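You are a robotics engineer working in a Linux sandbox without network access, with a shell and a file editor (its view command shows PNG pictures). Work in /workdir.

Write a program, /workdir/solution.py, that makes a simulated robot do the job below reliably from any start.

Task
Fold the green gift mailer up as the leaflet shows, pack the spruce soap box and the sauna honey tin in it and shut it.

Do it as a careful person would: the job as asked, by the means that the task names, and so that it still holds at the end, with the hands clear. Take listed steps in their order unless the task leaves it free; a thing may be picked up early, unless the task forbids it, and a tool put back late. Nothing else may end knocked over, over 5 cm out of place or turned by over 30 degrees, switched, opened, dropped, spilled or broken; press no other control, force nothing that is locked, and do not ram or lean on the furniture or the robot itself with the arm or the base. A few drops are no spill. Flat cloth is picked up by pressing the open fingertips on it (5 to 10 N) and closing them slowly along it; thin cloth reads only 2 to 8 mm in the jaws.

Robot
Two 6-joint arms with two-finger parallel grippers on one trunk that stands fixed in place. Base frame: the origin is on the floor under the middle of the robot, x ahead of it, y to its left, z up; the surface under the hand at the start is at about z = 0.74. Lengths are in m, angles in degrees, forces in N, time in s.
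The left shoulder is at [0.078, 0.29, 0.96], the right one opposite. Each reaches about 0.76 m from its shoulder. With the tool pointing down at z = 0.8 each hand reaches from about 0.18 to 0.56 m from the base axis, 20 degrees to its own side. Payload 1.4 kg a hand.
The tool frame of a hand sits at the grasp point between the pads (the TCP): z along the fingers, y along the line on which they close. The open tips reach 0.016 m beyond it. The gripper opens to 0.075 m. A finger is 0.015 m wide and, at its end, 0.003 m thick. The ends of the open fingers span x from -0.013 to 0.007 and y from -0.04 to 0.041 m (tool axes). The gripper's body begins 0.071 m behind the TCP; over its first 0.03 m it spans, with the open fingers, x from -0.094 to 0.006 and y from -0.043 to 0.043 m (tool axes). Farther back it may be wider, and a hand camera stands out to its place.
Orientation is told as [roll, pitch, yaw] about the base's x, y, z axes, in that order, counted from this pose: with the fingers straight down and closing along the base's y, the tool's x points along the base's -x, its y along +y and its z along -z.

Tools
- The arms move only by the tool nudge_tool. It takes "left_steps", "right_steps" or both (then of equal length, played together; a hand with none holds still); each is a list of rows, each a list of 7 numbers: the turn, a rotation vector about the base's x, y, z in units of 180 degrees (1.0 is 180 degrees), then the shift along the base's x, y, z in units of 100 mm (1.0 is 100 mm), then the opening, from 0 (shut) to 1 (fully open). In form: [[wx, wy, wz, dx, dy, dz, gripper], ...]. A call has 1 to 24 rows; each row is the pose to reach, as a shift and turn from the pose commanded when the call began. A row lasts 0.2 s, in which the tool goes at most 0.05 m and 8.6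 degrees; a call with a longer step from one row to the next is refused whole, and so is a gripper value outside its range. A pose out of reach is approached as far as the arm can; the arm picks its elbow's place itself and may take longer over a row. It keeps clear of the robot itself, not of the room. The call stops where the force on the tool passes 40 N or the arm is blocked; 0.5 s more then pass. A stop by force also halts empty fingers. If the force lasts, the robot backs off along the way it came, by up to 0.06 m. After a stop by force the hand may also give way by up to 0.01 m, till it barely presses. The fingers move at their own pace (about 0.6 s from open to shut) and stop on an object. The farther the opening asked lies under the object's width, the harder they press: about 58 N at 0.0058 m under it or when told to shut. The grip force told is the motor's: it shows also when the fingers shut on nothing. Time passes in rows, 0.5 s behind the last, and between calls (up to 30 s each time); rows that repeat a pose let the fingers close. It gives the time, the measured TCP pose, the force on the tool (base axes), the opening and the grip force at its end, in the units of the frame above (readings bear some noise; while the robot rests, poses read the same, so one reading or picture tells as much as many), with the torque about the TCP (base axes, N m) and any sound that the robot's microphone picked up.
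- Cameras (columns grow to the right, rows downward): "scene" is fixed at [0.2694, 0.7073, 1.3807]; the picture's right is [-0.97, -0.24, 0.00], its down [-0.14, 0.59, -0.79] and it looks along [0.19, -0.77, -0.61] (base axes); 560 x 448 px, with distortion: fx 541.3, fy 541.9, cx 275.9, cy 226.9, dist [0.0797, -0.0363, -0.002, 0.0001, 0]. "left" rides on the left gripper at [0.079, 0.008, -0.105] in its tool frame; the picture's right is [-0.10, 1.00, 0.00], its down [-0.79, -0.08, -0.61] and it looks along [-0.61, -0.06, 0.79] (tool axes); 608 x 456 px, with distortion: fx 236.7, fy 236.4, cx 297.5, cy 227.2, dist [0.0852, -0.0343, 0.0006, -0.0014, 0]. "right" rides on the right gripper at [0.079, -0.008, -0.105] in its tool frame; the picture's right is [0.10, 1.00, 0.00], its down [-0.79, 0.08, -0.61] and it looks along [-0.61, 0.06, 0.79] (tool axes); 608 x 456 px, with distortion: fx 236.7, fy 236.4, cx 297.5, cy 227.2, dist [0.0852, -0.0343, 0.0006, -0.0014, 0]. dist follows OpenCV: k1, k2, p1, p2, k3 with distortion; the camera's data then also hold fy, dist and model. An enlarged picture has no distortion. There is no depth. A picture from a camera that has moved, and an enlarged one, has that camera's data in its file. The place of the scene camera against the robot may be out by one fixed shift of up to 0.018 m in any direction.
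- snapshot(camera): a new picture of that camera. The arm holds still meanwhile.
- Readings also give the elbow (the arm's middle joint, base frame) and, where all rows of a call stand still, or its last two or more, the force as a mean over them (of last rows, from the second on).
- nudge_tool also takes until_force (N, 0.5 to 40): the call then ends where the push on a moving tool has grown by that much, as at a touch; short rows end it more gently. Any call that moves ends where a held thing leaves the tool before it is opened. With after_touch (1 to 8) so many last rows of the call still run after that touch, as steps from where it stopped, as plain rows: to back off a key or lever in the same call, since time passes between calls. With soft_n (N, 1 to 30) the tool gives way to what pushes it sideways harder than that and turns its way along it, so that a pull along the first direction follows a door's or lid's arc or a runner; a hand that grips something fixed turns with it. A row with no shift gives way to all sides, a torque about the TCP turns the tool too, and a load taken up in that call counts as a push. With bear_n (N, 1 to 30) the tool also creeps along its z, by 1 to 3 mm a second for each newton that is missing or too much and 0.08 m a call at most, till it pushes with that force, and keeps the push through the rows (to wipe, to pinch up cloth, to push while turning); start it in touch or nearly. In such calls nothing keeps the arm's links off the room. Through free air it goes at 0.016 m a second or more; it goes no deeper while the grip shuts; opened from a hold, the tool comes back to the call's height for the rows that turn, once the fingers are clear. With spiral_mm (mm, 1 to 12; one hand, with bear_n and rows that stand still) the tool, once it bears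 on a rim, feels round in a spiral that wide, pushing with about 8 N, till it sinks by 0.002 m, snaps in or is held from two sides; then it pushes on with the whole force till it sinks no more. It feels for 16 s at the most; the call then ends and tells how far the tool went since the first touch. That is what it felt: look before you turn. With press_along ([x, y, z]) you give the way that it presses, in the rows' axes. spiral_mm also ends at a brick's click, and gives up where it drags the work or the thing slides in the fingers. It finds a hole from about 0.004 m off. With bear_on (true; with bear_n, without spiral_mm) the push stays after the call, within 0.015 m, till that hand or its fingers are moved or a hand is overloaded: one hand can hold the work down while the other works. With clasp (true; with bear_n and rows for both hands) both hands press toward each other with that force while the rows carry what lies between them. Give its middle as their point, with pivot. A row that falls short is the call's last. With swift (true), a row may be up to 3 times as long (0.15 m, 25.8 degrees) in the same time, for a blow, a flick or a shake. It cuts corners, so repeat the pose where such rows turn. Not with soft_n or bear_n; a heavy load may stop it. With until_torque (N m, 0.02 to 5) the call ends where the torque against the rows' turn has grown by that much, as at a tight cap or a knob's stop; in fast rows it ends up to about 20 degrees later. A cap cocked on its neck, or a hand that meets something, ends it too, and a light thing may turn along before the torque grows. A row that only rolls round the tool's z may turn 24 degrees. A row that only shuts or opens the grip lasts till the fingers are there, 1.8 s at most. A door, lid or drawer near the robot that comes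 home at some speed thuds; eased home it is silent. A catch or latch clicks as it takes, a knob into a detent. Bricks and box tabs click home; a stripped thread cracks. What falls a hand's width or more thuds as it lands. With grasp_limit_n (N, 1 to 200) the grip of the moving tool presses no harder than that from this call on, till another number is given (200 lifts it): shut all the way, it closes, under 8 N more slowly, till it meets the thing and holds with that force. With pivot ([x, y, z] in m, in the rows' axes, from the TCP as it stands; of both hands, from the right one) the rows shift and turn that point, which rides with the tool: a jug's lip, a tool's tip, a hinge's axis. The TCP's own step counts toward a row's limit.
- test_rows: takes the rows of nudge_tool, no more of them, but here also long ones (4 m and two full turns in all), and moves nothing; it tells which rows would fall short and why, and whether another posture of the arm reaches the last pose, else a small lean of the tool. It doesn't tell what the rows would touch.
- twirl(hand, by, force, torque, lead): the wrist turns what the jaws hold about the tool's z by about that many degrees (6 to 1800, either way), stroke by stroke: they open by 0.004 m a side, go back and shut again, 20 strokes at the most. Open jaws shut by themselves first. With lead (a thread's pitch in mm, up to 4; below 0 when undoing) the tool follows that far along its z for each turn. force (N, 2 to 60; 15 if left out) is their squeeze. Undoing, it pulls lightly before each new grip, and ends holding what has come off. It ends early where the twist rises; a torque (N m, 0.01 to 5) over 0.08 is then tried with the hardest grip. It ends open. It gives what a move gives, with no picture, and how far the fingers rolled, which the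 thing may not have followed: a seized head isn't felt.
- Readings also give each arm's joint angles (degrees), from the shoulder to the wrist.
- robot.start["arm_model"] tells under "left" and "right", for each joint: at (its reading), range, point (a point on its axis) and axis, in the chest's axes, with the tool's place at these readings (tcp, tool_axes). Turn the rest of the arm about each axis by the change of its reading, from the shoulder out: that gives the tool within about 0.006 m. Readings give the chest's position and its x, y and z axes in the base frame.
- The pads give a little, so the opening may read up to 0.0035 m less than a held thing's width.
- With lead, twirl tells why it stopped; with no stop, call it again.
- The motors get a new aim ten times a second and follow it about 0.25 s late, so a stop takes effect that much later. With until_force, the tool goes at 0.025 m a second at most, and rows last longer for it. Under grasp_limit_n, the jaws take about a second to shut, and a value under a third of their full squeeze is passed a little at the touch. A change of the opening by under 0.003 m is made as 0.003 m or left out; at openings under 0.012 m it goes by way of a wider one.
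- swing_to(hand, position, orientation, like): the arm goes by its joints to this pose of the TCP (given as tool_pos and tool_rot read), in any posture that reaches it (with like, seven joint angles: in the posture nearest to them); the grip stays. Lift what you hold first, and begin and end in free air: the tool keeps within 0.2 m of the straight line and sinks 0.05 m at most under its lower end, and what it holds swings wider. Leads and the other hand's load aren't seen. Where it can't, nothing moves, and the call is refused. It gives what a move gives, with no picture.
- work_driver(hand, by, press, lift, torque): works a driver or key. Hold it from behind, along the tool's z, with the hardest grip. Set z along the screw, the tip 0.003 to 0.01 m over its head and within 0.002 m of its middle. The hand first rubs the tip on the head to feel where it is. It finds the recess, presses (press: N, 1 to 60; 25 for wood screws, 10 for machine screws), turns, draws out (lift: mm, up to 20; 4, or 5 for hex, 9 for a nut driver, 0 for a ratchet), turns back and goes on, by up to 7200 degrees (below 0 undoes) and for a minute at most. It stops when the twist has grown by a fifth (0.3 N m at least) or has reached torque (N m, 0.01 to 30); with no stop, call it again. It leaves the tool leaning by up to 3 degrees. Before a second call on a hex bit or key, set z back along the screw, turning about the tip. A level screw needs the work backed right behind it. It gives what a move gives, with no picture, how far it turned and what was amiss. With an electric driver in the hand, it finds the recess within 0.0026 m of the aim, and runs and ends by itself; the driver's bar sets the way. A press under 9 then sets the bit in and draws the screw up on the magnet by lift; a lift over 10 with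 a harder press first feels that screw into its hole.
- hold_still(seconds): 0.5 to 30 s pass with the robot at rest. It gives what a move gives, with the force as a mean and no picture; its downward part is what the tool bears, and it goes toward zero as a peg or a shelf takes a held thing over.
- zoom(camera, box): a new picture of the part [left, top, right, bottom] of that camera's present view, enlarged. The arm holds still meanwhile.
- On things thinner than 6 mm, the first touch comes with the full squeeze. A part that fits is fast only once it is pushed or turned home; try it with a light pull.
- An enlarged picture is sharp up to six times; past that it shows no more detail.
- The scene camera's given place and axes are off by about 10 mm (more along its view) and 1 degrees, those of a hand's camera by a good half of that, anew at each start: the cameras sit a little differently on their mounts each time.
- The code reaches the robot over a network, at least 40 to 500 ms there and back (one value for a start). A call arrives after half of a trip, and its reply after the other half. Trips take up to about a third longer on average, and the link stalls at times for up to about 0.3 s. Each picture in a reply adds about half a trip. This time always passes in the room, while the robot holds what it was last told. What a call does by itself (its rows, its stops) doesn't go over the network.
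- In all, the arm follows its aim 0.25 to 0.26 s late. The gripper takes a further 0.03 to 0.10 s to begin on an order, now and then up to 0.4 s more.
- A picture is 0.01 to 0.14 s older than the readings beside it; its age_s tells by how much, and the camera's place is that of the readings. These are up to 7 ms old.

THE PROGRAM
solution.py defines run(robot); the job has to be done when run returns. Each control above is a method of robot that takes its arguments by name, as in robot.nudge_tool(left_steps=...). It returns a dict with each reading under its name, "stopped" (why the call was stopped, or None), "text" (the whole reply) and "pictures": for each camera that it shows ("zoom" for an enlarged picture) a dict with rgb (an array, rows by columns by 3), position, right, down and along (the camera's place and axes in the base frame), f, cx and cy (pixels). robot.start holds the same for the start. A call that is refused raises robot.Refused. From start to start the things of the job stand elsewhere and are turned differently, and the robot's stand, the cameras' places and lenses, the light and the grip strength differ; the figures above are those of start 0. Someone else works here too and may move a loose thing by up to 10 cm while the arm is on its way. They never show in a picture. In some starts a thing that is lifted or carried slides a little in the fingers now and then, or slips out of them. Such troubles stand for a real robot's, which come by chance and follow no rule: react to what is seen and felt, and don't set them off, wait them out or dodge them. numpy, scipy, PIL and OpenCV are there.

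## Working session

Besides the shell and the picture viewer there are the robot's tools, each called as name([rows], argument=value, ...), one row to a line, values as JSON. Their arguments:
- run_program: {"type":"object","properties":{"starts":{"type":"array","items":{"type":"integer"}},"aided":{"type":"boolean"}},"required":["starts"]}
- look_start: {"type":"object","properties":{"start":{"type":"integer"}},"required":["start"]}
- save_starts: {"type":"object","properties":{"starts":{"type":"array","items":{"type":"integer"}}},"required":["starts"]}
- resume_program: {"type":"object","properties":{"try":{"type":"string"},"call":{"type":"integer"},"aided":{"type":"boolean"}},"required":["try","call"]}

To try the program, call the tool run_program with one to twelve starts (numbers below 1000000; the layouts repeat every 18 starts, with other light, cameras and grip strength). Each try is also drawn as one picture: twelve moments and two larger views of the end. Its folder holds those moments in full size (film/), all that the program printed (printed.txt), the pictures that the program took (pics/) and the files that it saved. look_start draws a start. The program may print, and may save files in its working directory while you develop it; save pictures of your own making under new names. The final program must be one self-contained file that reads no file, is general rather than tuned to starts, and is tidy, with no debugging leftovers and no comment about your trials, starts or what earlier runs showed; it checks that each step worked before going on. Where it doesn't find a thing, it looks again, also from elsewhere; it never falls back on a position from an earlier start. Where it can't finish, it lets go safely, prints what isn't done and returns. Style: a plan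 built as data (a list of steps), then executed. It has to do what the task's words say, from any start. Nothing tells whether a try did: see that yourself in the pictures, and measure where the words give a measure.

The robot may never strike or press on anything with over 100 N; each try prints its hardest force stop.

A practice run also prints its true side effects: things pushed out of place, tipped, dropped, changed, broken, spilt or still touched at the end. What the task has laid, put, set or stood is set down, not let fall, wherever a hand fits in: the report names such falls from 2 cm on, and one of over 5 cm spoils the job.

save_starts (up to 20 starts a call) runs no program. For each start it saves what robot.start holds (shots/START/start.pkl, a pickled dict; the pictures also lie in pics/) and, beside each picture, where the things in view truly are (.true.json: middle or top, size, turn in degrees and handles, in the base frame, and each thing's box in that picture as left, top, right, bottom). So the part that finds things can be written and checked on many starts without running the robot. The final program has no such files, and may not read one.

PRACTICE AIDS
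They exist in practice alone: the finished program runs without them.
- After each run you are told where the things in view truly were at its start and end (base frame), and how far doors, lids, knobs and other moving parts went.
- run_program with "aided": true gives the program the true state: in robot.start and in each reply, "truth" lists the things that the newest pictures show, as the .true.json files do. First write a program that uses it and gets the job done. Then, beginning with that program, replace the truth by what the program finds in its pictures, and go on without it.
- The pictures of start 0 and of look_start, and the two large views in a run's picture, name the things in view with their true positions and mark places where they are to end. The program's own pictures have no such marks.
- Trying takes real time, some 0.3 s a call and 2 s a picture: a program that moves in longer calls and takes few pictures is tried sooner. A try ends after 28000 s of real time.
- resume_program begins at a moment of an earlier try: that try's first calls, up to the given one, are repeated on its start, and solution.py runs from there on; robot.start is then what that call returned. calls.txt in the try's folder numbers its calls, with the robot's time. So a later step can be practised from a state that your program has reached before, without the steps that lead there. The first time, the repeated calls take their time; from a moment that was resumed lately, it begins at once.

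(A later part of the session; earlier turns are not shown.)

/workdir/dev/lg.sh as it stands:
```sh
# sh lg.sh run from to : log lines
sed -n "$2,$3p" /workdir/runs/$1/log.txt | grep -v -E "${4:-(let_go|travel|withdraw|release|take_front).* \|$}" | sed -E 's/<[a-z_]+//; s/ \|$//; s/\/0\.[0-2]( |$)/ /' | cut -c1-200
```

View /workdir/v/m.png

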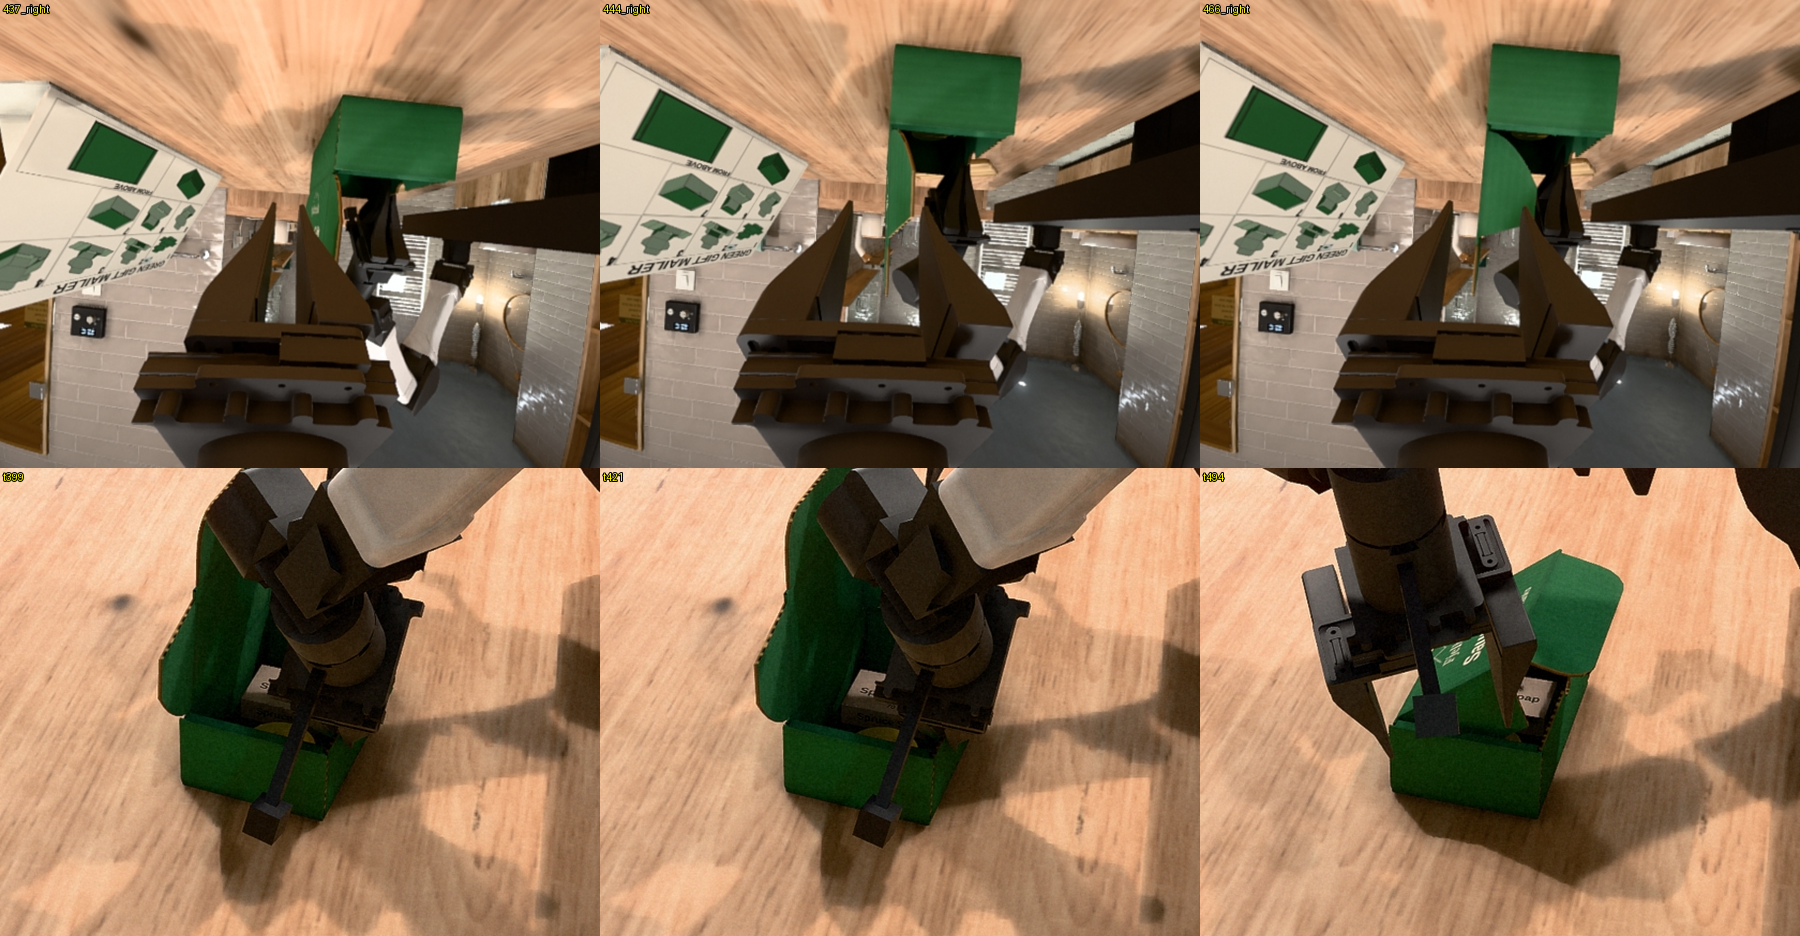

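```bash
cd /workdir/dev; sh lg.sh 076_start0 99 150; grep -n "shut" ../runs/075_start12/log.txt | cut -c1-150; cat dry.py | head -90
```

```text
502  look l 0.92 d2,1,0 W421,-99,-2 L=51/49
504 settle l -18,86,74 e-3,1,3 F-1,0,1 g0/42.6
505 settle l -15,85,72 e-2,1,2 F-4,3,1 g0/43.2
506 pin l -16,85,66 e-3,2,1 F0,0,1 g0/42.9
507 pin l -16,87,60 e-3,3,-3 F-1,1,17 g0/42.9
508 shut r -66,13,94 e-11,-7,-9 F-8,-3,4 g42/2.8 | B=85 L=63 T=56 M(437,-100,1,1,0) SOAP(438,-129,12,-179,0) TIN(433,-62,11,161,0)
509 shut r -42,12,79 e-1,-8,-5 F-4,-1,5 g42 | B=87 L=71 T=59 M(461,-94,0,14,0) SOAP(467,-122,11,-167,0) TIN(449,-56,11,174,0)
510 shut r -39,15,68 e9,-5,2 F-1,-1,3 g42/0.9 | B=90 T=69
511 shut r -52,19,69 e4,-1,-2 F2,2,-1 g42/0.4 | T=55
512 shut r -64,19,67 e0,-1,-5 F3,1,-2 g42 
513 shut r -70,17,50 e-4,-3,-8 F0,-1,3 g42 | L=77
514 shut r -74,14,34 e-8,-6,-10 F0,-1,4 g42/0.4 | L=84
515 shut r -82,12,23 e-16,-8,-17 F-1,-1,2 g42 
516 withdraw r -101,-10,101 e7,4,2 F1,0,0 g42 | L=51 T=52
520  look r 1.00 d-84,10,0 W456,-90,14 L=50/51
Trouble in the step "shut the lid": the lid has not stayed shut.
529  look l 0.99 d2,2,1 W456,-91,14 L=51/51
531 settle l -16,87,72 e-1,2,0 F-3,2,1 g0/40.5
532 settle l -14,85,72 e0,2,0 F-2,3,1 g0/39.6
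533 pin l -16,86,66 e-1,3,0 F0,0,2 g0/40.7
534 pin l -16,86,61 e-1,4,-4 F0,2,17 g0/40.4
535 shut r -67,18,128 e-3,-2,-3 F0,1,1 g42 
536 shut r -53,15,73 e-11,-5,-10 F-6,-2,5 g42/1.8 | L=74 T=86
537 shut r -53,16,61 e-5,-4,-5 F-7,-1,8 g42/1.7 | lt=90 L=78 T=83 M(465,-93,0,15,0)
538 shut r -62,18,63 e-6,-2,-8 F2,1,-1 g42 | T=68
539 shut r -70,17,64 e-6,-3,-8 F2,1,-1 g42 | T=60
540 shut r -70,17,51 e-4,-3,-7 F-1,-1,3 g42/0.3 | L=83 T=55
541 shut r -66,17,42 e0,-3,-2 F-12,-4,19 g43/3.4 | L=85 T=60
542 shut r -64,16,38 e2,-4,-2 F-13,-5,26 g43/4.5 | T=65 M(468,-92,0,16,0) SOAP(474,-120,11,-165,0)
543 withdraw r -97,-13,101 e10,1,2 F2,1,0 g42 | li=90 L=52 T=52
547  look r 0.94 d-10,-1,1 W460,-88,16 L=51/52
Trouble in the step "shut the lid": the lid has not stayed shut.
354:379 shut r 41,12,199 e2,-8,-2 F4,3,1 g42/0.0 |
355:380 shut r -35,12,85 e7,-8,2 F-2,-1,4 g42/1.0 | B=90 L=50 rw=88 T=121
356:381 shut r -35,13,73 e13,-7,7 F-2,-1,5 g42/2.1 | L=56 T=123
357:382 shut r -51,15,73 e5,-5,2 F2,2,0 g42/2.2 | L=62 T=108
358:383 shut r -59,15,72 e5,-5,0 F4,3,0 g42/2.0 | L=64 T=105
359:384 shut r -65,14,56 e1,-6,-2 F0,-1,4 g42/0.1 | L=76 T=101
360:385 shut r -68,13,39 e-2,-7,-5 F1,0,4 g42/1.1 | L=89 T=91
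361:386 shut r -68,12,33 e-2,-8,-7 F-2,-1,9 g42/2.5 | L=92 T=88
362:387 withdraw<shut r -105,-16,100 e3,-2,0 F1,2,-1 g42/0.1 |
367:== ckpt 21 call 392 t=557.7 shut the lid | B=90 F=90 lbe=90 lfe=90 li=101 lo=90 lt=80 lw=89 L=92 rbe=89 rfe=89 ri=100 ro=90 rt=80 rw=88 T=88 416,-
"""dry run: python3 dry.py x y yaw [extra] -> joint/platform/guard clearances per step; import for region scans"""
import sys,glob,os
os.chdir('/workdir/dev'); exec(open('chk.py').read()); S={}; exec(''.join(open(f).read() for f in sorted(glob.glob('src/?_*.py'))),S)
_ld=S['loaded']; S['loaded']=lambda h,t,at,F:(FJ.append(joint_room(h,_ld(h,t,at,F))),t)[1]; FJ=[]
class D(S['Job']):
    def __init__(s,robot):
        S['Arms'].__init__(s,robot); s.state=np.zeros(25); s.doubt=np.eye(25); s.state[22:]=robot.m; s.bench=s.work=S['on_table'](*robot.m); s.angles=dict.fromkeys(PANELS,0.); s.holding=dict.fromkeys(NAME); s.tray=None; s.seen_at={}
    as_true=as_read=lambda s,h,t:t
    def check(s,*a): pass
    def look(s,hand,loose=None,moved=3,guesses=()):
        if guesses and s.stage==3: s.angles['back']=86
        if guesses and s.stage==4: s.angles['front']=84
        return True
    def look_for(s,*a,**k): return None
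    def edge_angle(s,*a,**k): return 85
    def locate(s,th): return S['on_table'](400,200,0,762)
    def packed(s,th,hands=(1,)): super().packed(th,(1,)); return True
class Fake:
    Refused=KeyError
    def __init__(s,x,y,yaw,card=False):
        s.T={1:Frame(attitude(110,(110,8)),(340,60,916)),-1:Frame(attitude(-125,(-125,8)),(370,-330,916))}; s.g={1:75,-1:75}; s.t=0; s.m=(x,y,yaw); s.start=s.rd(); s.seen={}; s.card=card
    def rd(s):
        r={'text':'','stopped':None,'clock':s.t}
        for h,n in NAME.items():
            r[n+'_tool_pos']=s.T[h].t/1000; r[n+'_tool_rot']=Rotation.from_matrix(s.T[h].R@np.diag([-1.,1,-1])).as_euler('xyz',degrees=True)
            r[n+'_grip_width']=s.g[h]/1000; r[n+'_grip_force']=99
            f=sys._getframe()
            while f and f.f_code.co_name!='pin': f=f.f_back
            r[n+'_ft_force']=np.array([0,0,f.f_locals['force'] if f else 9.])
        return r
    def nudge_tool(s,**kw):
        T0=dict(s.T); os=[]; f=sys._getframe(); fr=[]
        while f:
            if f.f_code.co_filename=='<string>' and f.f_code.co_name not in('play','move','go','must','travel','carry'): fr.append(f'{f.f_code.co_name}:{f.f_lineno}')
            f=f.f_back
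        A=s.job; M=Frame(A.work.R,A.work.t)
        for i in range(len(kw.get('left_steps') or kw.get('right_steps'))):
            for h,n in NAME.items():
                if n+'_steps' in kw: r=np.array(kw[n+'_steps'][i]); s.T[h]=Frame(turn(r[:3],180)@T0[h].R,T0[h].t+100*r[3:6]); s.g[h]=75*r[6]
            o=check(M,(M.inv@s.T[1],s.g[1]),(M.inv@s.T[-1],s.g[-1]),A.angles if s.card else None,tuple(PANELS)); s.t+=.2
            if FJ: o['jload']=min(FJ); FJ.clear()
            os.append(o)
        s.t+=.7; key=(A.stage,'<'.join(fr[:3])); s.seen[key]=worst(os+[s.seen.get(key,{})])
        return s.rd()
def dry(m,card=False,steps=range(2,18)):
    R=Fake(*m,card); R.job=b=D(R)
    for k,(w,f,*a) in enumerate(p for p in S['PLAN'] if p[1] is not S['Job'].choose_bench):
        if k in steps: b.stage=k; f(b,*a)
    return R
if __name__=='__main__':
    R=dry(list(map(float,sys.argv[1:4])),len(sys.argv)>5); lim=float(sys.argv[4]) if len(sys.argv)>4 else 0
    for k,o in R.seen.items():
        b=' '.join(f'{n}={v:.0f}' for n,v in o.items() if v<NEED[n[0]]+lim)
        if b: print(*k,b)
    print('time',round(R.t))
```

```bash
cd /workdir/dev; sed -n 335,368p ../runs/075_start12/log.txt | cut -c1-170; grep -l "SOUND" ../runs/*/log.txt | wc -l; for f in $(grep -l -E "L=9[0-3]" ../runs/*/log.txt); do echo $f; grep -B3 -A3 -m1 -E " L=9[0-3]" $f | cut -c1-170; done; cat chk.py
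```

```text
359 fold_wing l 28,102,105 e5,1,1 F-3,1,1 g0/39.0 | lw=89
360 withdraw<fold_wing l 0,148,146 e4,-1,-1 F3,0,-1 g0/40.5 |
361  look l 1.12 d2,1,-1 W407,-100,-10 lw=85/89 L=-1/nan |
== ckpt 19 call 362 t=509.1 fold the left wing of the lid | B=88 F=90 lbe=90 lfe=90 li=101 lo=90 lt=80 lw=89 L=-4 rbe=89 rfe=89 ri=100 ro=90 rt=80 rw=86 412,-98,0,-10,0
363 travel<approach l -20,102,89 e-1,1,1 F0,0,1 g0/39.6 |
364  look l 1.04 d-1,-3,1 W406,-98,-11 L=-2/nan |
366 pin<hold_left_wall l -13,86,67 e2,0,1 F0,1,2 g0/39.2 |
367 pin<hold_left_wall l -14,87,62 e1,1,-3 F1,1,18 g0/39.2 |
368 release<hold_left_wall r -52,-35,37 e3,-3,3 F1,1,-1 g40/0.0 |
369 withdraw<release r -48,-95,102 e7,-2,1 F0,0,-2 g40/0.1 |
370 travel<bend_tuck r 60,-146,196 e2,-3,0 F-4,0,-1 g43/0.1 | L=-1
371 bend_tuck r 59,10,190 e1,-2,0 F-4,-4,-1 g43/0.0 |
372 bend_tuck r 56,8,190 e-2,-4,-1 F4,3,4 g3/13.9 |
373 bend_tuck r 63,6,169 e2,-6,1 F-2,0,4 g3/14.2 | L=-12 T=94
374 bend_tuck r 45,8,182 e2,-4,0 F0,0,-2 g20/0.1 | L=-1 T=43 M(416,-100,0,-11,0)
375 bend_tuck r 45,8,181 e1,-4,-1 F-1,1,-3 g42/0.0 |
376 withdraw<bend_tuck r 5,-9,222 e4,-2,2 F1,2,0 g42/0.0 |
377  look r 0.85 d-1,5,0 W406,-102,-13 L=0/-1 T=42/43 |
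== ckpt 20 call 378 t=534.2 fold the tuck flap | B=88 F=90 lbe=90 lfe=90 li=101 lo=90 lt=80 lw=89 L=-1 rbe=89 rfe=89 ri=100 ro=90 rt=80 rw=86 T=43 416,-100,0,-11,0
379 shut r 41,12,199 e2,-8,-2 F4,3,1 g42/0.0 |
380 shut r -35,12,85 e7,-8,2 F-2,-1,4 g42/1.0 | B=90 L=50 rw=88 T=121
381 shut r -35,13,73 e13,-7,7 F-2,-1,5 g42/2.1 | L=56 T=123
382 shut r -51,15,73 e5,-5,2 F2,2,0 g42/2.2 | L=62 T=108
383 shut r -59,15,72 e5,-5,0 F4,3,0 g42/2.0 | L=64 T=105
384 shut r -65,14,56 e1,-6,-2 F0,-1,4 g42/0.1 | L=76 T=101
385 shut r -68,13,39 e-2,-7,-5 F1,0,4 g42/1.1 | L=89 T=91
386 shut r -68,12,33 e-2,-8,-7 F-2,-1,9 g42/2.5 | L=92 T=88
387 withdraw<shut r -105,-16,100 e3,-2,0 F1,2,-1 g42/0.1 |
388 withdraw<release l -27,133,141 e0,0,1 F1,0,-1 g0/39.0 |
389 travel<park l -19,180,135 e1,0,0 F2,0,1 g70/0.1 |
390 travel<park r -18,-187,134 e2,-7,-1 F-4,0,-1 g70/0.1 |
391  look r 0.71 d3,-6,1 W407,-98,-13 L=92/nan |
== ckpt 21 call 392 t=557.7 shut the lid | B=90 F=90 lbe=90 lfe=90 li=101 lo=90 lt=80 lw=89 L=92 rbe=89 rfe=89 ri=100 ro=90 rt=80 rw=88 T=88 416,-100,0,-11,0
DONE
8
../runs/066_start13/log.txt
-66,58 r -70,20,57 e-4,0,-1 F0,0,4 g41/0.6 | B=91 F=89 li=86 lo=90 lt=94 lw=88 L=77 rfe=90 ri=97 rt=82 rw=89 T=100 M-2,-1,0 y0 t0
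-66,46 r -72,20,43 e-6,0,-3 F-0,-0,4 g41/1.0 | B=91 F=89 li=86 lo=90 lt=94 lw=88 L=86 rfe=90 ri=97 rt=82 rw=89 T=93 M-2,-1,0 y0 t0
-66,41 r -72,20,38 e-6,-0,-3 F0,-0,4 g41/0.9 | B=91 F=89 li=86 lo=90 lt=94 lw=88 L=89 rfe=90 ri=97 rt=82 rw=89 T=90 M-2,-1,0 y0 t0
-66,40 r -75,21,34 e-9,1,-6 F2,-0,5 g41/1.6 | B=91 F=89 li=86 lo=90 lt=94 lw=88 L=91 rfe=90 ri=97 rt=82 rw=89 T=88 M-2,-1,0 y0 t0
end r -108,-9,101 e-0,5,2 F1,1,0 g41/0.0 | B=91 F=89 li=86 lo=90 lt=94 lw=88 L=91 rfe=90 ri=97 rt=82 rw=89 T=88 M-2,-1,0 y0 t0
end r -111,-15,98 e-3,-1,-1 F2,2,-1 g41/0.1 | F=89 li=86 lo=90 lt=94 lw=88 L=91 rfe=90 ri=97 ro=90 rt=82 rw=89 T=88 M-2,-1,0 y0 t0
== ckpt shut1 call 345 t=408.7
../runs/075_start12/log.txt
383 shut r -59,15,72 e5,-5,0 F4,3,0 g42/2.0 | L=64 T=105
384 shut r -65,14,56 e1,-6,-2 F0,-1,4 g42/0.1 | L=76 T=101
385 shut r -68,13,39 e-2,-7,-5 F1,0,4 g42/1.1 | L=89 T=91
386 shut r -68,12,33 e-2,-8,-7 F-2,-1,9 g42/2.5 | L=92 T=88
387 withdraw<shut r -105,-16,100 e3,-2,0 F1,2,-1 g42/0.1 |
388 withdraw<release l -27,133,141 e0,0,1 F1,0,-1 g0/39.0 |
389 travel<park l -19,180,135 e1,0,0 F2,0,1 g70/0.1 |
exec(open('/workdir/dev/src/a_geo.py').read())
from scipy.spatial import cKDTree
np.set_printoptions(precision=1,suppress=True,linewidth=200)
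GX=np.load('/workdir/dev/guard_x.npy').reshape(-1,7); LK=[0,1,1,1,2,2,3]
def joint_room(hand, tool):
    q = joints(hand, tool)
    return -99.0 if q is None else min((q - JOINT_LOW).min(), (JOINT_HIGH - q).min())
def segd(a0,a1,b0,b1):
    d1=a1-a0; d2=b1-b0; r=a0-b0
    a=(d1*d1).sum(-1)+1e-12; e=(d2*d2).sum(-1)+1e-12; f=(d2*r).sum(-1); c=(d1*r).sum(-1); b=(d1*d2).sum(-1)
    s=np.clip((b*f-c*e)/(a*e-b*b+1e-14),0,1); t=np.clip((b*s+f)/e,0,1); s=np.clip((b*t-c)/a,0,1)
    return np.linalg.norm(r+d1*s[...,None]-d2*t[...,None],axis=-1)
def caps(h,T):
    q=joints(h,T)
    if q is None: return None
    _,P,A=arm_at(h,q); n=A[1]; d3=unit(P[3]-P[2]); d4=unit(P[4]-P[3]); x0=-h*A[4]; R=T.R; z=R[:,2]
    F=np.array([(P[3],np.cross(n,d3),h*n,d3),(P[4],x0,h*n,d4),(P[4],x0,h*np.cross(z,x0),z),(T.t,R[:,0],h*R[:,1],z)])[LK]
    a=F[:,0]+np.einsum('kij,ki->kj',F[:,1:],GX[:,:3]); b=F[:,0]+np.einsum('kij,ki->kj',F[:,1:],GX[:,3:6])
    return np.vstack([a,P[2]]),np.vstack([b,P[3]]),np.r_[GX[:,6],33]
def guard(c1,c2): return (segd(c1[0][:,None],c1[1][:,None],c2[0][None],c2[1][None])-c1[2][:,None]-c2[2][None]).min()
_c={}
def cloud(g,h=1):
    g=round(g/2)*2
    if (g,h) in _c: return _c[g,h]
    P=[]
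    for z in (16,12,8,2,-4,-10,-18,-26,-35,-44,-55):
        xl=np.interp(-z,[-16,8,28,43,53],[-8,-27,-45,-64,-95]); t=np.interp(-z,[-16,8,55],[3,7,25])
        for x in np.linspace(xl,7,2+int((7-xl)/14)):
            for y in (g/2,g/2+t): P+=[(x,y,z),(x,-y,z)]
    w=max(41,g/2+25)
    for z in (-71,-92):
        for x in np.linspace(-94,6,7):
            for y in np.linspace(-41,41,6): P.append((x,y,z))
    for x in np.linspace(-94,6,7): P+=[(x,w,-70),(x,-w,-70)]
    for z in range(-105,-196,-18):
        for a in range(0,360,36): P.append((-43.7+30*cos(a),30*sin(a),z))
    for x in range(-10,80,12): P+=[(x,8*h+d,-120+e) for d in(-7,7) for e in(-7,7)]
    P+=[(88+a,8*h+b,-116+c) for a in(-14,14) for b in(-14,14) for c in(-14,14)]
    _c[g,h]=np.array(P,float); return _c[g,h]
def platform(P,c):
    f=lambda X:np.linalg.norm(np.maximum(np.stack([X[:,0]-134,X[:,2]-844],-1),0),axis=-1)
    return min(f(P).min()-28,(np.minimum(f(c[0]),f(c[1]))-c[2])[1:6].min()-25)
POLY={k:np.array(v[3],float) for k,v in PANELS.items()}
def paneld(Q,poly):
    a=poly; d=np.roll(poly,-1,0)-a; r=Q[:,None,:2]-a; t=np.clip((r*d).sum(-1)/(d*d).sum(-1),0,1); e=np.linalg.norm(r-t[...,None]*d,axis=-1).min(1)
    y=r[...,1]; cr=((y>0)!=(y-d[:,1]>0))&(r[...,0]<y*d[:,0]/np.where(d[:,1]==0,1e-9,d[:,1])); ins=cr.sum(1)%2==1
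    return np.hypot(np.where(ins,0,e),Q[:,2]-1.5)-1.5
def card(Pm,Pt,fr,touch=()):
    """min distance hand cloud (mailer frame) to panels; touched panels count only for points >30 mm behind the tip"""
    o={}; far=Pt[:,2]<-14
    for k,F in fr.items():
        Q=F.inv(Pm[far] if k in touch or abs(F.R[2,2]-1)<1e-3 else Pm); o[k]=paneld(Q,POLY[k]).min()
    o['table']=Pm[far,2].min(); k=min(o,key=o.get); return o[k],k
def tool(P,R,g=0,finger=None,x=0):
    tp=vec(x,0 if finger is None else np.sign(R[:,1]@finger)*g/2,16); return Frame(R,np.asarray(P,float)-R@tp),g
def check(M,L=None,Rr=None,ang=None,touch=()):
    """L,Rr: (Frame in mailer axes,g)"""
    o={}; cs={}; Ps={}; fr=folded(ang) if ang is not None else None
    if fr and 'root' in ang: fr={k:fr[ang['root']].inv@v for k,v in fr.items()}
    for h,t in ((1,L),(-1,Rr)):
        if t is None: continue
        n='LR'[h<0]; T=M@t[0]; o['j'+n]=joint_room(h,T); c=caps(h,T)
        if c is None: continue
        cs[h]=c; Pt=cloud(t[1],h); Ps[h]=T(Pt); o['p'+n]=platform(Ps[h],c)
        Q=t[0](Pt); Q=Q[Q[:,1]>250]
        if len(Q): o['t'+n]=Q[:,2].min()
        if fr: d,k=card(t[0](Pt),Pt,fr,touch); o[f'c{n}:{k}']=d
    if len(cs)==2: o['guard']=guard(cs[1],cs[-1]); o['hh']=cKDTree(Ps[1]).query(Ps[-1])[0].min()-3
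    return o
NEED={'t':32,'j':6,'p':15,'c':10,'g':22,'h':18}
def slack(o): return min((v-NEED[k[0]])*(2 if k[0]=='j' else 1) for k,v in o.items())
def fmt(o): return ' '.join(f'{k}={v:.0f}' for k,v in o.items() if v<NEED[k[0]]+25)
def worst(os):
    w={}
    for o in os:
        for k,v in o.items(): w[k]=min(v,w.get(k,1e9))
    return w
def pol(H,n,a,r): return np.array(H,float)+(-np.array(n,float)*cos(a)+UP*sin(a))*r
def search(f,bounds,n=250,seed=0,it=250):
    rng=np.random.default_rng(seed); lo,hi=np.array(bounds,float).T; sc=lambda x:slack(f(*x))
    X=lo+(hi-lo)*rng.random((n,len(lo))); S=[sc(x) for x in X]; x=X[np.argmax(S)]; s=max(S)
    for i in range(it):
        y=np.clip(x+(hi-lo)*rng.normal(0,0.15*(1-i/it)+0.01,len(lo))*(rng.random(len(lo))<0.6),lo,hi); t=sc(y)
        if t>=s: x,s=y,t
    return x.round(),round(s),fmt(f(*x))
def htool(P,A,g):
    low=min((A@vec(x,y*(g/2+3),0))[2] for x in(-8,7) for y in(-1,1)); return tool(np.array(P)-low*UP,A,g)
def att(s,c,*le): return attitude(s*c,*[(s*a,b) for a,b in le])
def two(M,s,work,hold,ang,touch=()): return check(M,*((work,hold) if s>0 else (hold,work)),ang,touch)
def polar(hinge, way, angle, radius): return np.asarray(hinge, float) + radius * (way * cos(angle) + UP * sin(angle))
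```

```bash
cd /workdir/dev; sed -n 1,112p src/c_see.py; cat ed.py go.sh res.sh sum.sh
```

```text
# ---------------------------------------------------------------- seeing
def sample(image, pixels):
    """Values of an image at pixel positions of any shape; nan outside."""
    flat = np.asarray(pixels, np.float32).reshape(-1, 2)
    rows = np.pad(flat, ((0, -len(flat) % 512 + 512), (0, 0))).reshape(-1, 512, 2)
    values = cv2.remap(image, rows, None, cv2.INTER_LINEAR, borderValue=(np.nan,) * 4)
    return values.reshape(-1, *image.shape[2:])[:len(flat)].reshape(np.shape(pixels)[:-1] + image.shape[2:])


class View:
    """One picture, with its lens and the camera's place as it was told."""

    def __init__(self, picture):
        self.rgb = np.asarray(picture['rgb'], np.float32)
        self.size = self.rgb.shape[:2]
        self.focal = vec(picture['f'], picture.get('fy') or picture['f'])
        self.centre = vec(picture['cx'], picture['cy'])
        self.dist = np.zeros(5) if picture.get('dist') is None else np.array(picture['dist'], float)
        axes = np.column_stack([picture['right'], picture['down'], picture['along']])
        self.camera = Frame(Rotation.from_matrix(axes).as_matrix(), 1000 * np.array(picture['position']))
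        r, g, b = cv2.split(cv2.GaussianBlur(self.rgb, (0, 0), 0.7))
        self.bright = np.maximum(np.maximum(r, g), b)
        self.green = g - r
        self.greenness = np.minimum(g - r, 3 * (g - b)) / (g + r + 25)
        vote = np.where(self.greenness > 0.13, 1, np.where(self.bright > 70, -1, 0)).astype(np.float32)
        self.vote = cv2.resize(vote, None, fx=0.25, fy=0.25, interpolation=cv2.INTER_AREA)

    def project(self, points):
        """Pixels of points that are given in the camera's axes."""
        z = np.maximum(points[..., 2], 5.0)
        x, y = np.clip(points[..., 0] / z, -4, 4), np.clip(points[..., 1] / z, -4, 4)
        k1, k2, p1, p2, k3 = self.dist
        r2 = np.minimum(x * x + y * y, 2.6)
        scale = 1 + r2 * (k1 + r2 * (k2 + r2 * k3))
        bent = np.stack([x * scale + 2 * p1 * x * y + p2 * (r2 + 2 * x * x),
                         y * scale + 2 * p2 * x * y + p1 * (r2 + 2 * y * y)], -1)
        return bent * self.focal + self.centre

    def cover(self, seen, shape):
        """How much green, less what is not green, lies within outlines whose axes are seen from the camera."""
        pixels = np.round(4 * self.project(seen(np.vstack(shape))) - 6).astype(np.int32)
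        mask = np.zeros(self.vote.shape, np.uint8)
        for polygon in np.split(pixels, np.cumsum([len(outline) for outline in shape[:-1]])):
            cv2.fillPoly(mask, [polygon], 1, shift=4)
        return float(np.sum(self.vote * mask))


def rim_samples(spacing=5.0):
    """Points along every panel's outline, with the outline's direction and the panel's number."""
    points, ways, owners = [], [], []
    for number, (_, _, _, outline) in enumerate(PANELS.values()):
        corners = np.column_stack([outline, np.zeros(len(outline))])
        for a, b in zip(corners, np.roll(corners, -1, 0)):
            count = int(np.linalg.norm(b - a) / spacing)
            points += [a + (b - a) * (k + 0.5) / count for k in range(count)]
            ways += [unit(b - a)] * count
            owners += [number] * count
    return np.array(points), np.array(ways), np.array(owners)


RIM, RIM_WAY, RIM_PANEL = rim_samples()


def placed(points, owners, angles):
    frames = folded(angles).values()
    R, t = np.array([f.R for f in frames]), np.array([f.t for f in frames])
    return np.einsum('nij,nj->ni', R[owners], points) + t[owners]


def silhouette(view, seen, angles):
    """Mask of the mailer, whose axes are seen (a frame) from the camera."""
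    mask = np.zeros(view.size, np.uint8)
    for face in (0, CARD):
        pixels = np.round(16 * view.project(seen(placed(RIM + face * UP, RIM_PANEL, angles)))).astype(np.int32)
        for number in range(len(PANELS)):
            cv2.fillPoly(mask, [pixels[RIM_PANEL == number]], 1, shift=4)
    return mask


def match_rim(view, seen, angles, reach):
    """Finds, across the mailer's expected silhouette and within a reach in pixels, where green ends.
    Gives points of the flat blank, their panels, the pixels found, the normals there, and how
    many points of the silhouette were not hidden."""
    mask = silhouette(view, seen, angles).astype(np.float32)
    faces = [seen(placed(RIM + face * UP, RIM_PANEL, angles)) for face in (0, CARD)]
    low, high = view.project(faces[0]), view.project(faces[1])
    way = view.project(seen(placed(RIM + RIM_WAY, RIM_PANEL, angles))) - low
    normal = way[:, ::-1] * (1, -1) / (np.linalg.norm(way, axis=1, keepdims=True) + 1e-9)
    index, normal = np.tile(np.arange(len(RIM)), 2), np.vstack([normal, -normal])
    upper = np.sum((high - low)[index] * normal, 1) > 0
    pixel = np.where(upper[:, None], high[index], low[index])
    free = sample(mask, pixel[:, None] + normal[:, None] * vec(2.5, 5)[:, None]).max(1) < 0.3
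    keep = free & (faces[0][index, 2] > 30)
    index, normal, upper, pixel = index[keep], normal[keep], upper[keep], pixel[keep]

    offsets = np.arange(-reach - 3, reach + 3.1, 0.5)
    lines = pixel[:, None] + normal[:, None] * offsets[:, None]
    green, greenness, bright = (sample(image, lines) for image in (view.green, view.greenness, view.bright))
    drop = green[:, 4:-8] - green[:, 8:-4]
    edge = (greenness[:, :-12] > 0.13) & (greenness[:, 12:] < 0.05) & (bright[:, 12:] > 70) & (drop > 8)
    score = np.where(edge, drop * (1 - 0.5 * (offsets[6:-6] / reach) ** 2), 0)
    best, rows = np.clip(score.argmax(1), 1, score.shape[1] - 2), np.arange(len(index))
    before, peak, after = (drop[rows, best + k] for k in (-1, 0, 1))
    found = (score.max(1) > 0) & np.isfinite(before + after)
    shift = offsets[6:-6][best] + 0.25 * np.clip((after - before) / np.maximum(2 * peak - before - after, 1e-3), -2, 2)
    points = RIM[index] + CARD * upper[:, None] * UP
    middle = len(offsets) // 2
    in_view = np.minimum(bright[:, middle + 6], np.where(greenness[:, middle - 6] > 0.13, 255, bright[:, middle - 6]))
    return (points[found], RIM_PANEL[index][found], (pixel + normal * shift[:, None])[found], normal[found],
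            np.sum(in_view > 70))
def edit(f,*pairs):
    s=open('/workdir/dev/src/'+f).read()
    for p in pairs:
        if len(p)==2:
            assert s.count(p[0])==1,(s.count(p[0]),p[0]); s=s.replace(*p)
        else:
            i=s.index(p[0]); j=s.index(p[1],i) if p[1] else len(s); s=s[:i]+p[2]+s[j:]
    open('/workdir/dev/src/'+f,'w').write(s)
# sh go.sh [python lines]  -> dev build ; sh final.sh -> final build
cd /workdir/dev; { cat src/?_*.py x0.py; for l in "$@"; do echo "$l"; done; } > ../solution.py; python3 -m py_compile ../solution.py
# sh res.sh rundir stage [call] : append checkpoint to solution.py; plan goes on at stage+1
python3 - "$@" <<'P'
import sys,base64,re,pickle
d='/workdir/runs/'+sys.argv[1]; n=int(sys.argv[3] if len(sys.argv)>3 else re.search(rf'== ckpt {sys.argv[2]} call (\d+)',open(d+'/log.txt').read())[1])
f=open(d+'/states.pkl','rb'); S={}
try:
    while 1: k,v=pickle.load(f); S[k]=v
except EOFError: pass
open('/workdir/solution.py','a').write(f"\nCK=({sys.argv[2]!r},{n},{base64.b64encode(pickle.dumps(S[n]))!r})\n"); print(sys.argv[1],'call',n)
P
# sh sum.sh : one summary per run of the last batch
cd /workdir; p=$(ls -d runs/* | tail -1 | sed 's/_start.*//'); [ -n "$1" ] && p=runs/$1; date
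for d in ${p}_*; do echo "# $d $(tail -1 $d/calls.txt)"; grep -A30 Traceback $d/printed.txt | tail -4; grep -n -E "^Trouble|FAILED|DONE|   ! " $d/log.txt | sed 's/Trouble in the step//' | cut -c1-170 | head -12; grep "== ckpt" $d/log.txt | tail -1 | cut -c1-250; done
```

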